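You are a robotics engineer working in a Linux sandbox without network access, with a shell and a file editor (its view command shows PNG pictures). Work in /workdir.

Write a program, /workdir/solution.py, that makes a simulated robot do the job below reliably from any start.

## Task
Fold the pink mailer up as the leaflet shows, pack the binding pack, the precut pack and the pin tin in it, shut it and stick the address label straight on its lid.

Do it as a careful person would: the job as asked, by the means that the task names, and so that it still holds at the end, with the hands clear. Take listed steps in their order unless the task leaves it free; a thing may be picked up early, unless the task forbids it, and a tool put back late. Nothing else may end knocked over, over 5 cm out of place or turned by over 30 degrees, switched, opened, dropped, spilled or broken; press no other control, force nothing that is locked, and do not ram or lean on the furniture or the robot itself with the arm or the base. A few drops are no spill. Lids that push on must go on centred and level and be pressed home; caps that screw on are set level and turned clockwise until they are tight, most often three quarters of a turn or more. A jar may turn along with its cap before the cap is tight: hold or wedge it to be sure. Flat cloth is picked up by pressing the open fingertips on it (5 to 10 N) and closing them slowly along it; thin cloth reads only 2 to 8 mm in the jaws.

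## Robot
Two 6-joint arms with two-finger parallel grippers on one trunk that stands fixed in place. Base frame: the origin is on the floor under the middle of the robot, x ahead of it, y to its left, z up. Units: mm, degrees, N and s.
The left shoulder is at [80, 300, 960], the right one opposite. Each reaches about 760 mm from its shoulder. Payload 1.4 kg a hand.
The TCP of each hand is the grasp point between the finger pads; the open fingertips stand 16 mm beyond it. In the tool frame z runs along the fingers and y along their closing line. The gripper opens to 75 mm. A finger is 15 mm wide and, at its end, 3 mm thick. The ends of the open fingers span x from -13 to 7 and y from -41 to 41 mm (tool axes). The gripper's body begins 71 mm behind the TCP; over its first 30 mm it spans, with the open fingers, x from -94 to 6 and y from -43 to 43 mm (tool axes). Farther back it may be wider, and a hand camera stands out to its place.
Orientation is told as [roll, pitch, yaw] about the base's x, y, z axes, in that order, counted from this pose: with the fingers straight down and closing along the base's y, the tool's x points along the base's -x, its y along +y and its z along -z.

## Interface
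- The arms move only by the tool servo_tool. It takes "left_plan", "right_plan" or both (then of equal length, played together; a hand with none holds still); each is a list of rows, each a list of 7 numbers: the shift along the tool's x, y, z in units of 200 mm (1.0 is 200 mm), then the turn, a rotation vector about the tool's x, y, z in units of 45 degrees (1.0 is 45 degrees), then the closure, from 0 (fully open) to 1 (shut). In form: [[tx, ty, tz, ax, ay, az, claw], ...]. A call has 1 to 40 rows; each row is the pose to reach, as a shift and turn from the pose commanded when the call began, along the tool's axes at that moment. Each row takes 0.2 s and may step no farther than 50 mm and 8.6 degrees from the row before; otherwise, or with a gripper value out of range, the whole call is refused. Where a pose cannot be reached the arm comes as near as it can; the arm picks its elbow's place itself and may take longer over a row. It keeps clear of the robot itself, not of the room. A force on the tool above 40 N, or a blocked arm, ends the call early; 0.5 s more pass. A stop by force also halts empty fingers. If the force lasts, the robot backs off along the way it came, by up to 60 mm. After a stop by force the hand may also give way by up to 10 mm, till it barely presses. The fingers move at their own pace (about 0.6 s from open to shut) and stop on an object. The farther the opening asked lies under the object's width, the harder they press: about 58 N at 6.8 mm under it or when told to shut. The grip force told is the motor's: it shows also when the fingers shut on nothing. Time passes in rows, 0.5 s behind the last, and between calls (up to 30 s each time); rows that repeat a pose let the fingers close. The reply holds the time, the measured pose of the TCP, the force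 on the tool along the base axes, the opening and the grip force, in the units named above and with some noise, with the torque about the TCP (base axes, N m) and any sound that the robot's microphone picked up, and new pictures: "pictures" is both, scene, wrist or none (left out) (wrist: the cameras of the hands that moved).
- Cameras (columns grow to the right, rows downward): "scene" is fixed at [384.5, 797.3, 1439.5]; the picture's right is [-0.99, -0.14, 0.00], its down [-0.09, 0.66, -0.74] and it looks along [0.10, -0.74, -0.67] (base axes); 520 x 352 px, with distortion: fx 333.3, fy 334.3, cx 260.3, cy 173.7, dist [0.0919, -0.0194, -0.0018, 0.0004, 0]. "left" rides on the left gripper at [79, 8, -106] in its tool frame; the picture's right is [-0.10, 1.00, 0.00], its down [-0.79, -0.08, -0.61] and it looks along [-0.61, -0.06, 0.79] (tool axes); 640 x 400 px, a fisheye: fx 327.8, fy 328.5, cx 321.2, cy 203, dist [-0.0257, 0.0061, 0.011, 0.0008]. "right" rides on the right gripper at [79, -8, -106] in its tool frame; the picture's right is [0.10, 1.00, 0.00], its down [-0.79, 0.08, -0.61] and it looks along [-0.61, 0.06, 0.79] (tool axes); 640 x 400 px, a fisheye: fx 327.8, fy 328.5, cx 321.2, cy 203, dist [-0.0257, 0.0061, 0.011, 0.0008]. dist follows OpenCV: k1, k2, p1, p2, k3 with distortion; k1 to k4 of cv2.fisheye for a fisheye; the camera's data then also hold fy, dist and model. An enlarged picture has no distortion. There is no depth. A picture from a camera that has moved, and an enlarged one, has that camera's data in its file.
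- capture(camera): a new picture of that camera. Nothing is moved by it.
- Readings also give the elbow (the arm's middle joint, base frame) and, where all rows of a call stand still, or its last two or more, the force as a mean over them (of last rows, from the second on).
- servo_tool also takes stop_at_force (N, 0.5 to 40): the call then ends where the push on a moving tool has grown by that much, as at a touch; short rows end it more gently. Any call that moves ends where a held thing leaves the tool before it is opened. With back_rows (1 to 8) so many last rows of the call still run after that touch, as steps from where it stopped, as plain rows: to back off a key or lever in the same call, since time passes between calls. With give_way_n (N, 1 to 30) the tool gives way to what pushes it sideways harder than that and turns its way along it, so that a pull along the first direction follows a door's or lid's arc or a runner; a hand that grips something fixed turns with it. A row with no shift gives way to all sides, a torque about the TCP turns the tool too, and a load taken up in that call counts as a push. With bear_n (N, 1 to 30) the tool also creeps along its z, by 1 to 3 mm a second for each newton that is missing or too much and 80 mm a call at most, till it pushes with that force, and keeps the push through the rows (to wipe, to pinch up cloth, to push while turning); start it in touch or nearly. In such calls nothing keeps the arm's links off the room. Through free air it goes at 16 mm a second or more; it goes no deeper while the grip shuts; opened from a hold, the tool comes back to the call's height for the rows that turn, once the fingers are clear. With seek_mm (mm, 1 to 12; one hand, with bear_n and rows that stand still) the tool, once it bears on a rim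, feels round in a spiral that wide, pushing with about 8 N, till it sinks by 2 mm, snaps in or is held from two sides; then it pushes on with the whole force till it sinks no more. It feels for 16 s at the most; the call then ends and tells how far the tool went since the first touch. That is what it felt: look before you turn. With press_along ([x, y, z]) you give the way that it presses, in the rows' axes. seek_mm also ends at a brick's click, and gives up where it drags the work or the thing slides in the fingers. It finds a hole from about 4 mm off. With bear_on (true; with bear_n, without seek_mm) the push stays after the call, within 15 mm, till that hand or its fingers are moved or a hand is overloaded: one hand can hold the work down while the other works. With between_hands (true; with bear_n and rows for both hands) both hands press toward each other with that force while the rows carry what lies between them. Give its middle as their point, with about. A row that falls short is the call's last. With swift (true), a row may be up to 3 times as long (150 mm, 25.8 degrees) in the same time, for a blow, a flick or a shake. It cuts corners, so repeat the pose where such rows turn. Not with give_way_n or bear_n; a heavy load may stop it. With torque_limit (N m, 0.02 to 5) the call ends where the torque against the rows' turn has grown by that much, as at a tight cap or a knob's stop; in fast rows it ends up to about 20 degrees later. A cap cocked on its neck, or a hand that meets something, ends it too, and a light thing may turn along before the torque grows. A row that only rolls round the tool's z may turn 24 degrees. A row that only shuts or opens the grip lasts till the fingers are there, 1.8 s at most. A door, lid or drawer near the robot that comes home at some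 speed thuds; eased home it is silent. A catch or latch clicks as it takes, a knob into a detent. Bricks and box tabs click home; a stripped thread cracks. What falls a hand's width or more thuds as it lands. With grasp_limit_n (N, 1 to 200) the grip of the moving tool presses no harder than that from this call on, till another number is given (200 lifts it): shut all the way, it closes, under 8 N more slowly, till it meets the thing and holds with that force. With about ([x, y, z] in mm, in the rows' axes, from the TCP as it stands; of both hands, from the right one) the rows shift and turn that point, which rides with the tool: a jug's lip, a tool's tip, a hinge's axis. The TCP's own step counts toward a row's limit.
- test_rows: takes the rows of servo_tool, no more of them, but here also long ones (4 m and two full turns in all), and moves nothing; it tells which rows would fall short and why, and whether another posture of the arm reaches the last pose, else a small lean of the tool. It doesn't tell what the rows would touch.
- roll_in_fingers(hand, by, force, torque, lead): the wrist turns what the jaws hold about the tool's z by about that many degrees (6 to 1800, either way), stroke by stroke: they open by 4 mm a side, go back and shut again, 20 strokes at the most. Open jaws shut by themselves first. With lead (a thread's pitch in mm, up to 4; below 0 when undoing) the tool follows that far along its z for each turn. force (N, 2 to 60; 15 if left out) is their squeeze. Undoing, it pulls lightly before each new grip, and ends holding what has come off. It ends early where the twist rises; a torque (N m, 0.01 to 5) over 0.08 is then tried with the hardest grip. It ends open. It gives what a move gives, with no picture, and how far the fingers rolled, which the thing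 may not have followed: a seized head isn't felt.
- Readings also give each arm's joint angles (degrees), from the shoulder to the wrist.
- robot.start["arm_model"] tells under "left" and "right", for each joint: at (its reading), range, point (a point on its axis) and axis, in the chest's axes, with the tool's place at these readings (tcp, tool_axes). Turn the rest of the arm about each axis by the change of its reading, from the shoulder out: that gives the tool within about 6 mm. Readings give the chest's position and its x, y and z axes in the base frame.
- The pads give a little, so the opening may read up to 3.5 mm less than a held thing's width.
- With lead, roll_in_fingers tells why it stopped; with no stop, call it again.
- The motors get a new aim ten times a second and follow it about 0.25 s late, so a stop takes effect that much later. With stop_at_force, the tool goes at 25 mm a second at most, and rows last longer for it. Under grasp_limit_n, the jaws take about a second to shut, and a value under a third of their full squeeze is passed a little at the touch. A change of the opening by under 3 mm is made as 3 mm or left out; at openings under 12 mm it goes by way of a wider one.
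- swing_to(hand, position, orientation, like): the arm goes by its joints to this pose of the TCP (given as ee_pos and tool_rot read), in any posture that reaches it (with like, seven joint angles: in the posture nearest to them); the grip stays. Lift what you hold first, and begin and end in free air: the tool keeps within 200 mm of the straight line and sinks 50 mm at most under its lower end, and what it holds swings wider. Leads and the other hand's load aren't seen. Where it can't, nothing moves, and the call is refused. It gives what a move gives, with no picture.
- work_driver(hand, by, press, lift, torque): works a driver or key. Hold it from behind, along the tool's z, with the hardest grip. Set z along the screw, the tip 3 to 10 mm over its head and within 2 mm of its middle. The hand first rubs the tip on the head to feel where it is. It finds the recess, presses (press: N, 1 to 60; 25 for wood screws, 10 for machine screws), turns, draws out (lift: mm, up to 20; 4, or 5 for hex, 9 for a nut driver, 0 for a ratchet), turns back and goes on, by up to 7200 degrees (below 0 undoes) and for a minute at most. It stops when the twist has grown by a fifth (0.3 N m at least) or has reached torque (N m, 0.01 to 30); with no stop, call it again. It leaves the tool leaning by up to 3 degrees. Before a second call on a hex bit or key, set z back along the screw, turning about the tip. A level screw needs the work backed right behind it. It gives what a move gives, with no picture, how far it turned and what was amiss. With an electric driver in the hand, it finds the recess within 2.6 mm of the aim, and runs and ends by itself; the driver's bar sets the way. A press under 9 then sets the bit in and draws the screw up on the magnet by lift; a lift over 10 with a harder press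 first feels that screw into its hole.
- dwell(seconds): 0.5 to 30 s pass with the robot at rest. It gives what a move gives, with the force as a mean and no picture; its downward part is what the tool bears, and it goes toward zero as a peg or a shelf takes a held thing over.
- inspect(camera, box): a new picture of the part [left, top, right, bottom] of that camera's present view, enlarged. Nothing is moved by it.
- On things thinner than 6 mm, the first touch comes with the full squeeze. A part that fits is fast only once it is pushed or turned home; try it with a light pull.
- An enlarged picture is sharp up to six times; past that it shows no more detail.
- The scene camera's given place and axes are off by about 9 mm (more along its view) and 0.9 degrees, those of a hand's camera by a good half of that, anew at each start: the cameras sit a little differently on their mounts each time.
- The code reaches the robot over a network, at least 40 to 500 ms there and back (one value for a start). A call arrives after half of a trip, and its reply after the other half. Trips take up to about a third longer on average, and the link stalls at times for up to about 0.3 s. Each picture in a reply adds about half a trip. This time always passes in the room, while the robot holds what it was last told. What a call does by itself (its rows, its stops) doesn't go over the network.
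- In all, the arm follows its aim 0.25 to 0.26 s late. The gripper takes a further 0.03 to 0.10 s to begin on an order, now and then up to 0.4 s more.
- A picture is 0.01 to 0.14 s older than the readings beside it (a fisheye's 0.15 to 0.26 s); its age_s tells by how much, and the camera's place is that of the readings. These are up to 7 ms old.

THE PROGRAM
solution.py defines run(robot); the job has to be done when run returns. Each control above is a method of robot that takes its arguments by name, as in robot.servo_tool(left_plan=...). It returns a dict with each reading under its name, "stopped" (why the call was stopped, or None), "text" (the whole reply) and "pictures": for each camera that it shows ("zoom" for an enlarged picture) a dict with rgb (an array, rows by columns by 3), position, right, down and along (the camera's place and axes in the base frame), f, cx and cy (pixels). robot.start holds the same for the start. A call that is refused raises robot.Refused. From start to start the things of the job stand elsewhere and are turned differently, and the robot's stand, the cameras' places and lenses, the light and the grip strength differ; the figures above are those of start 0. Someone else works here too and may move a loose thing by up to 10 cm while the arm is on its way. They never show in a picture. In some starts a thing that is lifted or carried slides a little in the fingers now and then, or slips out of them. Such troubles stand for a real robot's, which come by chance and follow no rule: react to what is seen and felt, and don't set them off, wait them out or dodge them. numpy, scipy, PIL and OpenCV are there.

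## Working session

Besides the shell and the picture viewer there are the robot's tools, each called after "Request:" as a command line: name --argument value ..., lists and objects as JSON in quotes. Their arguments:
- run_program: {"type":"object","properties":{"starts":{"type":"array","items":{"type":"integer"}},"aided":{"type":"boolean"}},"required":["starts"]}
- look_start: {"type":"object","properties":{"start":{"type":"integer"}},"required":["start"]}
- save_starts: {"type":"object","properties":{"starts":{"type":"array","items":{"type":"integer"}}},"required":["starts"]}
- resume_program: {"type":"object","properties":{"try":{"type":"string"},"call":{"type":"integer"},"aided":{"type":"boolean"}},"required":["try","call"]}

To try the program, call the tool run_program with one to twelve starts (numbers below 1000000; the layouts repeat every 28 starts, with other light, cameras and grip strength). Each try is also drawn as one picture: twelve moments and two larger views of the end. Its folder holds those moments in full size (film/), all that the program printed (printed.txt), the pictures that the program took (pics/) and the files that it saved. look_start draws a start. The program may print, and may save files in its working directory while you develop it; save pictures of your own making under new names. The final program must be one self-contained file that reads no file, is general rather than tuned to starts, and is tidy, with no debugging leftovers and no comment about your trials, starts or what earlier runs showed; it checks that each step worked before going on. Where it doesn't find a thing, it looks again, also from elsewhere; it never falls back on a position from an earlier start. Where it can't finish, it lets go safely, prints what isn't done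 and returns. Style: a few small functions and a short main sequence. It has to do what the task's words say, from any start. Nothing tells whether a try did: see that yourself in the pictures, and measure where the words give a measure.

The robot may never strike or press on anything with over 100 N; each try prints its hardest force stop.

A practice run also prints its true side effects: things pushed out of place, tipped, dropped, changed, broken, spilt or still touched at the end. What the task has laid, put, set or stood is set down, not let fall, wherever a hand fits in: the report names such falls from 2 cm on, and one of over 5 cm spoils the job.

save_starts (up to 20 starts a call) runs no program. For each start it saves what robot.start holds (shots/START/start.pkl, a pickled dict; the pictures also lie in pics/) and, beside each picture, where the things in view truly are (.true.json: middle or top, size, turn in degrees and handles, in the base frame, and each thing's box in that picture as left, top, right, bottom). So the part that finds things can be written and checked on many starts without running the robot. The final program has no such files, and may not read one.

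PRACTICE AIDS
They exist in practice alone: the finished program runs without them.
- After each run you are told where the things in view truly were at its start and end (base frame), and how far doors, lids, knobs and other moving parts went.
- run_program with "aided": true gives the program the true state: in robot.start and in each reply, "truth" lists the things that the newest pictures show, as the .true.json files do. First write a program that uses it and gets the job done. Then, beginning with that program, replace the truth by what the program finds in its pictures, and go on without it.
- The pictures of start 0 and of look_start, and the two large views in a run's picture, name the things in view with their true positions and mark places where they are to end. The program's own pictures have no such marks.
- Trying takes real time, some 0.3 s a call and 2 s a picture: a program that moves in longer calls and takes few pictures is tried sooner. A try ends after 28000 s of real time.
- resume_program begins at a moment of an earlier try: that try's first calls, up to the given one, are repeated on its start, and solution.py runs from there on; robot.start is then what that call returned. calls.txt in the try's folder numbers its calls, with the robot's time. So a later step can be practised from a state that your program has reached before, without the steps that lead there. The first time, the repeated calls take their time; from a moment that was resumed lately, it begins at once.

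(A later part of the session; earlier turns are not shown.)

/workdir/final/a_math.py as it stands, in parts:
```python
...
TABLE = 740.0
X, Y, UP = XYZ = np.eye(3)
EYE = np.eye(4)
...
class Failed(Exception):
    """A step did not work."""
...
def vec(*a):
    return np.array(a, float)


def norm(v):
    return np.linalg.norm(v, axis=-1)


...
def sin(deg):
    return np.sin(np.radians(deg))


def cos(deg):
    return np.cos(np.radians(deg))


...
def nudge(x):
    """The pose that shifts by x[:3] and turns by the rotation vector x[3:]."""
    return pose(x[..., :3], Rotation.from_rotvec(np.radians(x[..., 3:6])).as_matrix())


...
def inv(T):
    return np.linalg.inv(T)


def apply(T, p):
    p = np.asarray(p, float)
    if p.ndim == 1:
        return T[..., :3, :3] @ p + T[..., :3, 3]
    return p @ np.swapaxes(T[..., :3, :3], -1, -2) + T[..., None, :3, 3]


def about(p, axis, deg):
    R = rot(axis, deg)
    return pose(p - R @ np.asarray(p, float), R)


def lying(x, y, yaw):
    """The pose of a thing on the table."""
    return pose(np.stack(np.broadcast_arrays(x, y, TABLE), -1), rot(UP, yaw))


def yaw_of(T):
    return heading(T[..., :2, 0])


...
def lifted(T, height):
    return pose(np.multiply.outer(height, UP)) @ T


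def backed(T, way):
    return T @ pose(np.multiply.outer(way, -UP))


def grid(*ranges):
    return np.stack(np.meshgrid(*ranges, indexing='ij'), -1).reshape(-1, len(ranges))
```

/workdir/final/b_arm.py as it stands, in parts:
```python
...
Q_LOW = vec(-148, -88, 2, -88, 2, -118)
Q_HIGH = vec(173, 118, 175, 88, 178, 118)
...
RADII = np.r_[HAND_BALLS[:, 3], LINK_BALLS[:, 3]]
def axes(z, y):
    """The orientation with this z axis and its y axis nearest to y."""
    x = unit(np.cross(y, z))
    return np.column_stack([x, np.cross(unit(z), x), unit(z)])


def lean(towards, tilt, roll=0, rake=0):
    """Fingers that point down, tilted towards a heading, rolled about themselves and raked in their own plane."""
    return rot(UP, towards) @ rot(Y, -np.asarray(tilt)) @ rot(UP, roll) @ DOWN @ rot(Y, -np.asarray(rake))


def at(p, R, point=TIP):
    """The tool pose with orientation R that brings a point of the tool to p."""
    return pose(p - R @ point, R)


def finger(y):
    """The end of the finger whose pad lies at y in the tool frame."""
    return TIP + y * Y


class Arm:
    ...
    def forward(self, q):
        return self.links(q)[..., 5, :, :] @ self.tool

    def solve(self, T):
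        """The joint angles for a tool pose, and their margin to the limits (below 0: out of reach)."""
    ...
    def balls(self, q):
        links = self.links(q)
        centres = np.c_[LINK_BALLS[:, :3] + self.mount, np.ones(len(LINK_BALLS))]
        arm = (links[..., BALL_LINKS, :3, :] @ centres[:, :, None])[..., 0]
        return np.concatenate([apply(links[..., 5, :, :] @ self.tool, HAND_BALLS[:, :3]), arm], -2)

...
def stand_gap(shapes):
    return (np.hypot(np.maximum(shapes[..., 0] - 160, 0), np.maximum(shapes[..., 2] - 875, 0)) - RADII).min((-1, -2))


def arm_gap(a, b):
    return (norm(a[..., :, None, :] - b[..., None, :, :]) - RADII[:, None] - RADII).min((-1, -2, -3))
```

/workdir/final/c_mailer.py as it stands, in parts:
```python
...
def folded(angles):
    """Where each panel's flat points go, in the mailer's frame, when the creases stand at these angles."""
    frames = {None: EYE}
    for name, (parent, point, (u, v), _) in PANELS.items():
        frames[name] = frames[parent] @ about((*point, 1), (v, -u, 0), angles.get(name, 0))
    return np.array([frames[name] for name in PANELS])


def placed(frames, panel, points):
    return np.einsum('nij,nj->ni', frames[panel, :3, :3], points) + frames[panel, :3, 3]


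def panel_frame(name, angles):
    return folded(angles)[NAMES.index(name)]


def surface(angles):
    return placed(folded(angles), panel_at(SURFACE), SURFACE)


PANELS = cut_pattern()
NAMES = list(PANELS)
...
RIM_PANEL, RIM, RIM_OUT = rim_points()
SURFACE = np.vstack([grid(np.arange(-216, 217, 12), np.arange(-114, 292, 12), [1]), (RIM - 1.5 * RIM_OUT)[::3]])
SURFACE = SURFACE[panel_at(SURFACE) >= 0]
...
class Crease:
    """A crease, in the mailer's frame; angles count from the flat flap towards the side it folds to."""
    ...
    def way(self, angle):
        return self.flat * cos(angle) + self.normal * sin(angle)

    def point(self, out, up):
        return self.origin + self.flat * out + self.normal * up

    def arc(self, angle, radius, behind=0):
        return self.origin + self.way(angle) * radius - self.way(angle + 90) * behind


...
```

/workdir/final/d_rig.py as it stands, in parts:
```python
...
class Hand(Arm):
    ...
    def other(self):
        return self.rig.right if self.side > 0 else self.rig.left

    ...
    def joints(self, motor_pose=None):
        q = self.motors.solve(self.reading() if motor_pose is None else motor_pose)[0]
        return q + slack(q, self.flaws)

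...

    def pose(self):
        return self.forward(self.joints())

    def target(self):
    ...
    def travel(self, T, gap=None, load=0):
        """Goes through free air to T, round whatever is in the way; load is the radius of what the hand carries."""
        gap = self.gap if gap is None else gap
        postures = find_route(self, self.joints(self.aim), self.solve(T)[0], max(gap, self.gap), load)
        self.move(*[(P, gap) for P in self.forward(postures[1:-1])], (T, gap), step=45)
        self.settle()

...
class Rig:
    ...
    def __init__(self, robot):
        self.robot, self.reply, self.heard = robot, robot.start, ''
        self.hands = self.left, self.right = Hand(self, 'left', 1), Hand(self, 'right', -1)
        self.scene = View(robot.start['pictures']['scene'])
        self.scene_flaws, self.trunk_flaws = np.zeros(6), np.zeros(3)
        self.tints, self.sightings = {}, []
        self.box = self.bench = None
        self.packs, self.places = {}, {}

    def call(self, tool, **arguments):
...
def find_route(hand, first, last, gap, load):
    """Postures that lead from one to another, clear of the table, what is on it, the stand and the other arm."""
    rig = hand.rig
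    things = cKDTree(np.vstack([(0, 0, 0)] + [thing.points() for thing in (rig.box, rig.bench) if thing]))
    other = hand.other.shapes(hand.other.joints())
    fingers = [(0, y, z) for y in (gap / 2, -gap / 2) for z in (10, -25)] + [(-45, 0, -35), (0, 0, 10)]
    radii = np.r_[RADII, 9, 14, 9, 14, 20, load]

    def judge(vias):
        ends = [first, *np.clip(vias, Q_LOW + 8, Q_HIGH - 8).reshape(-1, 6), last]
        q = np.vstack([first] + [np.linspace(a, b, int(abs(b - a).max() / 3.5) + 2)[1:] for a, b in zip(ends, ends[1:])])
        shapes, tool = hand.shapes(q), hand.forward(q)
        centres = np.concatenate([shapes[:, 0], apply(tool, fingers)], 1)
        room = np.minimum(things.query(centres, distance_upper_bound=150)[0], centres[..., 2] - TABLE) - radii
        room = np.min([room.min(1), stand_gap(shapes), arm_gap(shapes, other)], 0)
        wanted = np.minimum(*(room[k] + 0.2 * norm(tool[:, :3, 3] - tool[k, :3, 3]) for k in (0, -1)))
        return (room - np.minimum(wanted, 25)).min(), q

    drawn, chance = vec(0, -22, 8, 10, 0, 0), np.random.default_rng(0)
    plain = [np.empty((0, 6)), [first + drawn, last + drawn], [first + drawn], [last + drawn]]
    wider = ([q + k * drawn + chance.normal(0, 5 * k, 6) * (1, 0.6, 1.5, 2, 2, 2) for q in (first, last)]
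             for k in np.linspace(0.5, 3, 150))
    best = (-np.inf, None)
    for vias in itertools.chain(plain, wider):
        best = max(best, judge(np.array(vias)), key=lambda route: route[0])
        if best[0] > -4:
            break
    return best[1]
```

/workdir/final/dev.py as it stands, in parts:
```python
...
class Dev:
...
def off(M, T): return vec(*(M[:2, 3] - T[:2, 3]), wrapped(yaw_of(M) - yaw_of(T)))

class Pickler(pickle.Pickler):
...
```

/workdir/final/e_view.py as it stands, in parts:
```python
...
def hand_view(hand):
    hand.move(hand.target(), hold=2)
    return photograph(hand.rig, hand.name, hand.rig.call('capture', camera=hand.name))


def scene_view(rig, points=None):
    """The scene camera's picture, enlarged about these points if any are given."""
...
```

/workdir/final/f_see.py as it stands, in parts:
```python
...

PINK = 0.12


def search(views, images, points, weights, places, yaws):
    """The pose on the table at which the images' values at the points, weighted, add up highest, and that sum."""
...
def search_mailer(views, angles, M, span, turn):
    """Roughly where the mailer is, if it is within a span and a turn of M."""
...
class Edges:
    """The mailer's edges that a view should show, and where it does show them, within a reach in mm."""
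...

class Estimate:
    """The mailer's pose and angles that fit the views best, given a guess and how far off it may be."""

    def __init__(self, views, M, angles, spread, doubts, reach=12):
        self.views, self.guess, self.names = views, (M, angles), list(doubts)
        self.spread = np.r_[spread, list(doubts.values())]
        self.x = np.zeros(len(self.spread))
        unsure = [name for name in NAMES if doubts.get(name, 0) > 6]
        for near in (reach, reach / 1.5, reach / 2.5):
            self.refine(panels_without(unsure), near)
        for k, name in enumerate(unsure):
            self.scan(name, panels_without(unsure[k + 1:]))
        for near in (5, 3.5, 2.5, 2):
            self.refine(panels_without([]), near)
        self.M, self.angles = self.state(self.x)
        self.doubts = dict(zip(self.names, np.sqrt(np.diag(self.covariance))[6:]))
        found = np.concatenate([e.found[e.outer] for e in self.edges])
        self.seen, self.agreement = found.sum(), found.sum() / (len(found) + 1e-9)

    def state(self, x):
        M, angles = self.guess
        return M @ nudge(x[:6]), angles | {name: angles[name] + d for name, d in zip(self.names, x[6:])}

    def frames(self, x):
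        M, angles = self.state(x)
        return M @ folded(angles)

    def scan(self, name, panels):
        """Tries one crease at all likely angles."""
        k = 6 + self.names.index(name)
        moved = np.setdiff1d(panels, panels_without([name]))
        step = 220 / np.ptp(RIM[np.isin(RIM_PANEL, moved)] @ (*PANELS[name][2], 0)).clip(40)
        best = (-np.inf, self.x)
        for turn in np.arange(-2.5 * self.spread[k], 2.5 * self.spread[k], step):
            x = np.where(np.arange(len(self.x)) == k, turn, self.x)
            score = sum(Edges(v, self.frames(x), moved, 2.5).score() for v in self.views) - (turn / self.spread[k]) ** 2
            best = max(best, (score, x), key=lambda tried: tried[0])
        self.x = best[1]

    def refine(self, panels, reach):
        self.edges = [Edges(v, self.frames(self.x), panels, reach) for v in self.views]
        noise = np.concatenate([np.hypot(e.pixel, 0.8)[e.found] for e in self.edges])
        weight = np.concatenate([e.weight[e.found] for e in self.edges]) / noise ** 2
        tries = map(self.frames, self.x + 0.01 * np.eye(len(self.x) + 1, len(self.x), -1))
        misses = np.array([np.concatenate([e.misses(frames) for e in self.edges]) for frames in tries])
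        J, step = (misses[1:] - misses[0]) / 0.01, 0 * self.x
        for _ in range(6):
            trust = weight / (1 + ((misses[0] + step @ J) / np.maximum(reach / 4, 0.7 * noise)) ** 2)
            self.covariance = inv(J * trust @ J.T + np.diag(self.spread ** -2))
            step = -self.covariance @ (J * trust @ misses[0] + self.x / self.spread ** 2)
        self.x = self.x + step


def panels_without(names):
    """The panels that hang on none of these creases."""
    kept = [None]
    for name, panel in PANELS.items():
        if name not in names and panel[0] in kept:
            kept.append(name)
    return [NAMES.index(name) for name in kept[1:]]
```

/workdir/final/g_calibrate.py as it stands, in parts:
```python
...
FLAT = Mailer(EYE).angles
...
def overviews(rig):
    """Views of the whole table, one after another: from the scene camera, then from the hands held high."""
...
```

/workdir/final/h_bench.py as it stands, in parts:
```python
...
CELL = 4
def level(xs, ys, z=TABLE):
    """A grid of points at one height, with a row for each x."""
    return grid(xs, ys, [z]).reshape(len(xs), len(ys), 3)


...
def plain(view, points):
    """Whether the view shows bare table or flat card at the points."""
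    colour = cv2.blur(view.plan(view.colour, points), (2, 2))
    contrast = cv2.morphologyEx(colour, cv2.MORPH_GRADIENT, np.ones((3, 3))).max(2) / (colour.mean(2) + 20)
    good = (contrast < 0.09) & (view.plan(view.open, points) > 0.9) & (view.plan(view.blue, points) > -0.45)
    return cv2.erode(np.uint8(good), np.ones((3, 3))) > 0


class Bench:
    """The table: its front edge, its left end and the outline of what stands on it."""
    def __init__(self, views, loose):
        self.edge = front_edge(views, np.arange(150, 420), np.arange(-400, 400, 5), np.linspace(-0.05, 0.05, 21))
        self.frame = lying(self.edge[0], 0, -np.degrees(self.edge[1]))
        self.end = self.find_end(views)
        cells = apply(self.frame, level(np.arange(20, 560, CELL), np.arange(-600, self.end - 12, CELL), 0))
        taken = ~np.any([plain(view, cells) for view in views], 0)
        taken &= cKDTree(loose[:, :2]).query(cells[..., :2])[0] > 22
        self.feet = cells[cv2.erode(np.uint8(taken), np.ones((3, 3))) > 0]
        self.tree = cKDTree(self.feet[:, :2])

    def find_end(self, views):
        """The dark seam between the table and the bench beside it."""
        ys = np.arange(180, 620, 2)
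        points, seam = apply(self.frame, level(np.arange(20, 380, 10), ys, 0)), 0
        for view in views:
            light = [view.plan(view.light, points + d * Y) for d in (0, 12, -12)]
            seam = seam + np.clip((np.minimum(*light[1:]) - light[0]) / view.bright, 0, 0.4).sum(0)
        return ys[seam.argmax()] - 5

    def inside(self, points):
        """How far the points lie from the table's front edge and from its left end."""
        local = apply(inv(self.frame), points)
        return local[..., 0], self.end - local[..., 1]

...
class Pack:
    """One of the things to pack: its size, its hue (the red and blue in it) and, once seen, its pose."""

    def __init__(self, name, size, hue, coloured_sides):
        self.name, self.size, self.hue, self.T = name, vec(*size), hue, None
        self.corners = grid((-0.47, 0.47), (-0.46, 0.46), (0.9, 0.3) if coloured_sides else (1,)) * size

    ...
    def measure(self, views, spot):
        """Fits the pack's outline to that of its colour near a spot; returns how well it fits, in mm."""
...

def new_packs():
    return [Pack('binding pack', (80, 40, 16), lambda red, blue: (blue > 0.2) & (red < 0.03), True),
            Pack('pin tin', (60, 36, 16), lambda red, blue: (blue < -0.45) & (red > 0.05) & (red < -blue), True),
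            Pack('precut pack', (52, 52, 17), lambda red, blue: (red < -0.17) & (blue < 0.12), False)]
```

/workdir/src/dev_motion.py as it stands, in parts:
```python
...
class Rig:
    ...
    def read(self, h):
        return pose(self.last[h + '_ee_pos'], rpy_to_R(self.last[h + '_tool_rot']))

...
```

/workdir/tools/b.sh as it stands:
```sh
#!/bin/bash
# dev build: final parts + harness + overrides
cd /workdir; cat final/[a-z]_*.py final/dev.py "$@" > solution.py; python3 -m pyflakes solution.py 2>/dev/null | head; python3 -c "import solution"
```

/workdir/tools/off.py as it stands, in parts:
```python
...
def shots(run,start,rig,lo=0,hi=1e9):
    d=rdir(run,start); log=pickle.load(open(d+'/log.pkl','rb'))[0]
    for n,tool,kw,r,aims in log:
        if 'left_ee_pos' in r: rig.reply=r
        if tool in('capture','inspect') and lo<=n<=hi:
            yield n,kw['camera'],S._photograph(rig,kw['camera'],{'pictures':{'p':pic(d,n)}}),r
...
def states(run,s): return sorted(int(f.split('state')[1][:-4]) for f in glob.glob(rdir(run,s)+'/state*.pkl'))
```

```bash
cd /workdir
python3 - <<'EOF'
def sub(f,a,b,c=1):
    s=open(f).read(); assert a in s,(f,a); open(f,'w').write(s.replace(a,b,c))
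f='final/f_see.py'
s=open(f).read()
a=s.index("class Estimate:"); b=s.index("def panels_without")
s=s[:a]+'''class Estimate:
    """The mailer's pose and angles that fit the views best, given a guess and how far off it may be."""

    def __init__(self, views, M, angles, spread, doubts, reach=12):
        self.views, self.guess, self.names = views, (M, angles), list(doubts)
        self.spread = np.r_[spread, list(doubts.values()), np.tile(VIEW_SPREAD, len(views) * (len(views) > 1))]
        self.x = np.zeros(len(self.spread))
        unsure = [name for name in NAMES if doubts.get(name, 0) > 6]
        for near in (reach, reach / 1.5, reach / 2.5):
            self.refine(panels_without(unsure), near)
        for k, name in enumerate(unsure):
            self.scan(name, panels_without(unsure[k + 1:]))
        for near in (5, 3.5, 2.5, 2):
            self.refine(panels_without([]), near)
        self.M, self.angles = self.state(self.x)
        self.doubts = dict(zip(self.names, np.sqrt(np.diag(self.covariance))[6:]))
        found = np.concatenate([e.found[e.outer] for e in self.edges])
        self.seen, self.agreement = found.sum(), found.sum() / (len(found) + 1e-9)

    def state(self, x):
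        M, angles = self.guess
        return M @ nudge(x[:6]), angles | {name: angles[name] + d for name, d in zip(self.names, x[6:])}

    def frames(self, x):
        """The panels' poses for each view; each of several views may be a little off."""
        M, angles = self.state(x)
        shifts = x[6 + len(self.names):].reshape(-1, 6)
        return M @ (nudge(shifts) if len(shifts) else EYE[None])[:, None] @ folded(angles)

    def scan(self, name, panels):
        """Tries one crease at all likely angles."""
        k = 6 + self.names.index(name)
        moved = np.setdiff1d(panels, panels_without([name]))
        step = 220 / np.ptp(RIM[np.isin(RIM_PANEL, moved)] @ (*PANELS[name][2], 0)).clip(40)
        best = (-np.inf, self.x)
        for turn in np.arange(-2.5 * self.spread[k], 2.5 * self.spread[k], step):
            x = np.where(np.arange(len(self.x)) == k, turn, self.x)
            score = sum(Edges(v, frames, moved, 2.5).score() for v, frames in zip(self.views, self.frames(x)))
            best = max(best, (score - (turn / self.spread[k]) ** 2, x), key=lambda tried: tried[0])
        self.x = best[1]

    def refine(self, panels, reach):
        self.edges = [Edges(v, frames, panels, reach) for v, frames in zip(self.views, self.frames(self.x))]
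        noise = np.concatenate([np.hypot(e.pixel, 0.8)[e.found] for e in self.edges])
        weight = np.concatenate([e.weight[e.found] for e in self.edges]) / noise ** 2
        tries = map(self.frames, self.x + 0.01 * np.eye(len(self.x) + 1, len(self.x), -1))
        misses = np.array([np.concatenate(list(map(Edges.misses, self.edges, frames))) for frames in tries])
        J, step = (misses[1:] - misses[0]) / 0.01, 0 * self.x
        for _ in range(6):
            trust = weight / (1 + ((misses[0] + step @ J) / np.maximum(reach / 4, 0.7 * noise)) ** 2)
            self.covariance = inv(J * trust @ J.T + np.diag(self.spread ** -2))
            step = -self.covariance @ (J * trust @ misses[0] + self.x / self.spread ** 2)
        self.x = self.x + step


'''+s[b:]+'''

def look(rig, doubts=None, hands=()):
    """Brings what is known of the lying mailer up to date; doubts tell how far off its angles may be."""
    box = rig.box
    doubts = {name: 1.5 for name, angle in box.angles.items() if abs(angle) > 5} | (doubts or {})
    views = [scene_view(rig, box.points())] + [hand_view(hand) for hand in hands]
    seen = Estimate(views, box.M, box.angles, LYING_SPREAD, doubts)
    if seen.agreement < 0.7 or seen.seen < 40:
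        views += [scene_view(rig)] + [hand_view(hand) for hand in rig.hands if hand not in hands]
        guesses = box.M, search_mailer(views, box.angles, box.M, 120, 36)
        seen = max((Estimate(views, M, box.angles, LYING_SPREAD, doubts) for M in guesses), key=lambda e: e.seen)
    if seen.agreement < 0.45 or seen.seen < 30:
        raise Failed('the mailer does not look as it should')
    box.M, box.angles = lying(*seen.M[:2, 3], yaw_of(seen.M)), seen.angles
    return seen
'''
s=s.replace("PINK = 0.12\n","PINK = 0.12\nVIEW_SPREAD = np.repeat([1.2, 0.3], 3)\nLYING_SPREAD = (10, 10, 0.7, 1, 1, 5)\n")
open(f,'w').write(s)

f='final/d_rig.py'
sub(f,'''    def pose(self):
        return self.forward(self.joints())
''','''    def room(self, q, gap, things, load=0):
        """How far the arm and its load stay from the table and from a tree of points, and how far from the stand."""
        fingers = [(0, y, z) for y in (gap / 2 + 2, -gap / 2 - 2) for z in (10, -20)] + [(-45, 0, -35), (0, 0, 10)]
        shapes, radii = self.shapes(q), np.r_[RADII[1:], 7, 12, 7, 12, 20, load or -99]
        centres = np.concatenate([shapes[..., 0, 1:, :], apply(self.forward(q), fingers)], -2)
        away = things.query(centres, distance_upper_bound=150)[0].clip(0, 150)
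        return (centres[..., 2] - TABLE - radii).min(-1), (away - radii).min(-1), stand_gap(shapes)

    def pose(self):
        return self.forward(self.joints())
''')
s=open(f).read()
a=s.index("    things = cKDTree(np.vstack([(0, 0, 0)]"); b=s.index("        wanted = np.minimum(")
s=s[:a]+'''    things, other = hand.rig.things(), hand.other.shapes(hand.other.joints())

    def judge(vias):
        ends = [first, *np.clip(vias, Q_LOW + 8, Q_HIGH - 8).reshape(-1, 6), last]
        q = np.vstack([first] + [np.linspace(a, b, int(abs(b - a).max() / 3.5) + 2)[1:] for a, b in zip(ends, ends[1:])])
        room, tool = np.min([*hand.room(q, gap, things, load), arm_gap(hand.shapes(q), other)], 0), hand.forward(q)
'''+s[b:]
s=s.replace('''    rig = hand.rig
    things, other''','''    things, other''')
s=s.replace("(T, gap), step=45)","(T, gap), step=45, careful=load > 0)")
s=s.replace('''        self.packs, self.places = {}, {}
''','''        self.packs, self.places = new_packs(), {}

    def things(self, *but):
        """A tree of points on all that stands in the hands' way."""
        known = [self.box, self.bench] + [pack for pack in self.packs if pack.T is not None]
        points = np.vstack([(0, 0, 0)] + [thing.points() for thing in known if thing and thing not in but])
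        return cKDTree(points[abs(points[:, 2] - TABLE) > 5])
''')
open(f,'w').write(s)

f='final/h_bench.py'
sub(f,"""        cells = apply(self.frame, level(np.arange(20, 560, CELL), np.arange(-600, self.end - 12, CELL), 0))
        taken = ~np.any([plain(view, cells) for view in views], 0)
""","""        cells = apply(self.frame, level(np.arange(24, 560, CELL), np.arange(-600, 680, CELL), 0))
        taken = ~np.any([plain(view, cells) for view in views], 0) & (abs(self.inside(cells)[1]) > 24)
""")
sub(f,"return ys[seam.argmax()] - 5","return ys[seam.argmax()]")
sub(f,'''    def __init__(self, name, size, hue, coloured_sides):
        self.name, self.size, self.hue, self.T = name, vec(*size), hue, None
''','''    def __init__(self, name, size, hue, coloured_sides, side, slot, across, rake):
        self.name, self.size, self.hue, self.T = name, vec(*size), hue, None
        self.side, self.slot, self.across, self.rake = side, slot, across, rake
''')
s=open(f).read()
a=s.index("def new_packs")
s=s[:a]+'''def new_packs():
    """The packs, each with its hand, its slot (u, v, the hand's heading), the headings to take it at and the rake."""
    return [Pack('binding pack', (80, 40, 16), lambda red, blue: (blue > 0.2) & (red < 0.03), True,
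                 -1, (8, 4, 90), (0, 180), 20),
            Pack('pin tin', (60, 36, 16), lambda red, blue: (blue < -0.45) & (red > 0.05) & (red < -blue), True,
                 1, (52.5, 2, 0), (90, 270), 26),
            Pack('precut pack', (52, 52, 17), lambda red, blue: (red < -0.17) & (blue < 0.12), False,
                 1, (-46.5, 2, 0), (0, 90, 180, 270), 10)]


def find_pack(rig, pack, views):
    """Looks for a pack all over the table, in these views."""
    spot = pack.spot(views, (490, 60), (290, 570))
    if spot is None or pack.measure(views, spot) > 7:
        raise Failed(f'the {pack.name} was not found')


def survey(rig):
    views = list(overviews(rig))
    for pack in rig.packs:
        find_pack(rig, pack, views)
    rig.bench = Bench(views, np.vstack([thing.points() for thing in (rig.box, *rig.packs)]))
'''
open(f,'w').write(s)
EOF
cat > final/i_poses.py <<'EOF'


# ---------------------------------------------------------------- the hands' poses, in the mailer's frame

def aimed(side, towards, tilt, roll, rake=0):
    """An orientation of the left hand (side 1), or its mirror image."""
    return lean(90 - side * (90 - towards), tilt, side * roll, rake)


def grip_on(panel, angles, point, towards, flip):
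    """The jaws about a panel, with their tips at a point of it and heading along it."""
    return panel_frame(panel, angles) @ at(vec(*point, 1), axes(vec(cos(towards), sin(towards), 0), flip * UP))


def side_name(side):
    return 'left ' if side > 0 else 'right '


CORNER = vec(-209, -42, 1)
TIPPER = at(CORNER, lean(225, 22, 90, 10))
FLOOR_PRESS = at(vec(-50, 35, 3), aimed(1, 0, 42, 0))
FRONT_GRIP = grip_on('front', {'front': 88}, (62, -90), 115, -1)
FRONT = Crease('front', 55, {})


def under_front(depth):
    return at(FRONT.point(61 - depth, 5), lean(90, 50, 90, 28))


def front_stop(angle):
    radius, tilt = (np.interp(angle, (10, 45, 90, 140), keys) for keys in ((47, 42, 42, 46), (50, 48, 32, 22)))
    return at(FRONT.arc(angle, radius, 4), lean(90, tilt, 90, 25)), 0, [FRONT.way(angle + 90), FRONT.way(angle)]


def wall_grip(side, height=25):
    return at(Crease(side_name(side) + 'outer', -12, {}).point(-2.4, height), aimed(side, 0, 0, 90, 25))


def tipped(side, roll, pitch, pivot=150):
    """The mailer with one side and its back raised."""
    return about(side * pivot * X, side * Y, roll) @ about(-58.5 * Y, X, pitch)


def lid_grip(back, lid):
    return grip_on('lid', {'back': back, 'lid': lid}, (-55, 212), -13, -1)


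BACK_FOLD = [(45, 0), (55, -10), (65, -22), (75, -35), (90, -50), (105, -60), (120, -68), (135, -74), (150, -80)]


def ear_stop(side, wall, angles, angle, radius=40, behind=5):
    crease = Crease(f'{side_name(side)}{wall} ear', -90.5 if wall == 'front' else 74.5, angles)
    attitude = (-12, 45, 15) if wall == 'front' else vec(-8, 50, 80) + vec(45, -5, 25) * max(angle, 0) / 150
    return at(crease.arc(angle, radius, behind), aimed(side, *attitude)), 0, [crease.way(angle + 90)]


# The side wall's way up and over: the angles of its outer and inner part, where the finger meets the inner part,
# the hand's tilt and rake, its gap, and how far the pad lies from the finger's outside.
ROLL_KEYS = np.array([(14, 3, 42, 50, 0, 0, 3), (26, 10, 41, 50, 3, 0, 3), (45, 20, 38, 50, 5, 0, 3),
                      (90, 45, 33, 40, 20, 10, 3), (90, 90, 40, 15, 25, 58, 1.5), (90, 130, 47, 5, 25, 54, 0),
                      (90, 165, 53, 2, 25, 26, 0)])


def roll_stop(side, outer, inner, radius, tilt, rake, gap, lead):
    crease = Crease(side_name(side) + 'outer', -12, {})
    along, across = crease.way(outer + inner), crease.way(outer + inner + 90)
    p = crease.arc(outer, 62) + 4.7 * crease.way(outer + inner / 2) + radius * along - 1.5 * across
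    return at(p, aimed(side, 0, tilt, 90, rake), finger(-side * (gap / 2 + lead))), gap, [across, along]


def beside_wall(side, out, height):
    return at(Crease(side_name(side) + 'outer', -12, {}).point(out, height), aimed(side, 0, 50, 90))
EOF
cat > final/j_plan.py <<'EOF'


# ---------------------------------------------------------------- choosing where to work

def ease(hand, T, gap, things):
    """How well a hand can take up these poses: 1 is with room to spare, below 0 is not at all."""
    q, margin = hand.solve(T)
    _, room, stand = hand.room(q, gap, things)
    return np.min([margin / 10, room / 15, stand / 20], 0)


class Stage:
    """A piece of work: the mailer's usual place for it, its shapes, and the poses that both hands take up together."""

    def __init__(self, usual, shapes, pairs, rule=None):
        self.usual, self.rule = vec(*usual), rule or supported
        self.outline = np.vstack([placed(folded(angles), RIM_PANEL[::4], RIM[::4]) for angles in shapes])
        self.pairs = pairs

    def ease(self, rig, M):
        things = cKDTree(rig.bench.points())
        scores = [self.rule(rig.bench, M), (rig.bench.room(apply(M, self.outline)).min(-1) - 8) / 20]
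        for pair in self.pairs:
            poses = [(hand, M @ T) for hand, T in zip(rig.hands, pair) if T is not None]
            scores += [ease(hand, T, 30, things) for hand, T in poses]
            if len(poses) == 2:
                scores.append(arm_gap(*(hand.shapes(hand.solve(T)[0]) for hand, T in poses)) / 20)
        return np.min(scores, 0)

    def place(self, rig):
        best = self.usual
        for steps, counts in (((30, 45, 8), (4, 3, 2)), ((8, 18, 4), (3, 2, 1))):
            tries = best + steps * grid(*(range(-n, n + 1) for n in counts))
            scores = np.minimum(self.ease(rig, lying(*tries.T)), 1) - norm((tries - self.usual) / (900, 1500, 150))
            best = tries[scores.argmax()]
        return lying(*best)

    def space(self, rig, M):
        """Points of the mailer and the hands that come low over the table."""
        points = [apply(M, self.outline), apply(M, surface(FLAT)[abs(SURFACE[:, 1]) < 60])]
        for hand, T in ((h, T) for pair in self.pairs for h, T in zip(rig.hands, pair) if T is not None):
            points.append(hand.balls(hand.solve(M @ T)[0]) - np.outer(RADII, UP))
        points = np.vstack(points)
        return points[points[:, 2] < TABLE + 35]


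def supported(bench, M):
    """The mailer's floor lies on the table."""
    front, left = bench.inside(apply(M, grid((-70, 70), (-58, 58), [0])))
    return np.minimum(front, left).min(-1) / 10


def overhanging(bench, M):
    """The left wall's corner hangs over the table's edge, far enough to tip the blank by."""
    return 1.2 - abs(bench.inside(apply(M, CORNER))[0] + 28) / 10


def side_stage(side, usual, holder, shape):
    stops = [ear_stop(side, wall, shape, angle)[0] for wall in ('front', 'back') for angle in (0, 150)]
    stops += [backed(stops[0], 50), backed(stops[2], 50), beside_wall(side, 150, 12), wall_grip(side, 12)]
    stops += [roll_stop(side, *key)[0] for key in ROLL_KEYS[2:6]]
    return Stage(usual, [shape], [(T, holder)[::side] for T in stops])


def stages():
    walls = {'front': 88, 'back': 88, 'lid': -40}
    left_wall = {'left ' + name: 90 for name in ('front ear', 'back ear', 'outer', 'top', 'inner')}
    raised = tipped(1, 16, 5)
    return {
        'front': Stage((430, 0, -45), [FLAT], [(TIPPER, under_front(-25)), (lifted(TIPPER, -15), under_front(15)),
                                               (FLOOR_PRESS, front_stop(45)[0]), (FLOOR_PRESS, front_stop(140)[0]),
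                                               (FLOOR_PRESS, FRONT_GRIP)], overhanging),
        'back': Stage((405, 10, -62), [{'front': 88}],
                      [(backed(raised @ lid_grip(0, 0), way), raised @ FRONT_GRIP) for way in (0, 90)]
                      + [(lid_grip(*key), FRONT_GRIP) for key in [*BACK_FOLD[::2], (166, -86)]]),
        'left': side_stage(1, (450, 50, -72), FRONT_GRIP, walls),
        'right': side_stage(-1, (450, -20, -104), wall_grip(1), walls | left_wall)}


STAGES = stages()


def plan(rig):
    rig.places = {name: stage.place(rig) for name, stage in STAGES.items()}
EOF
cat > exp/f2.py <<'EOF'
STEPS = [('cal', calibrate), ('survey', survey), ('plan', plan)]
EOF
tools/b.sh exp/f2.py; cat > /tmp/p1.py <<'EOF'
exec(open('/workdir/tools/off.py').read())
rigs={}
for s in (1,4,5,10,14,20,22,25):
    n=states(59,s)[0]; rig=state(59,s,n)[0]; rig.packs=new_packs()
    views=[v for c,cam,v,r in shots(59,s,rig,n+1)]
    for p in rig.packs: find_pack(rig,p,views)
    rig.bench=Bench(views,np.vstack([t.points() for t in (rig.box,*rig.packs)]))
    S.Dev.rig=rig
    with open(f'/tmp/rig{s}.pkl','wb') as f: rig.robot='x'; Pickler(f).dump(rig)
    t=time.time(); plan(rig)
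    print(s,rig.bench.edge.round(),rig.bench.end,[(k,np.int32([*M[:2,3],yaw_of(M)]).tolist(),round(float(STAGES[k].ease(rig,M)),1)) for k,M in rig.places.items()],round(time.time()-t,1))
EOF
python3 /tmp/p1.py
```

```text
Traceback (most recent call last):
  File "/tmp/p1.py", line 9, in <module>
    with open(f'/tmp/rig{s}.pkl','wb') as f: rig.robot='x'; Pickler(f).dump(rig)
                                                            ~~~~~~~~~~~~~~~^^^^^
AttributeError: Can't get local object 'new_packs.<locals>.<lambda>'
```

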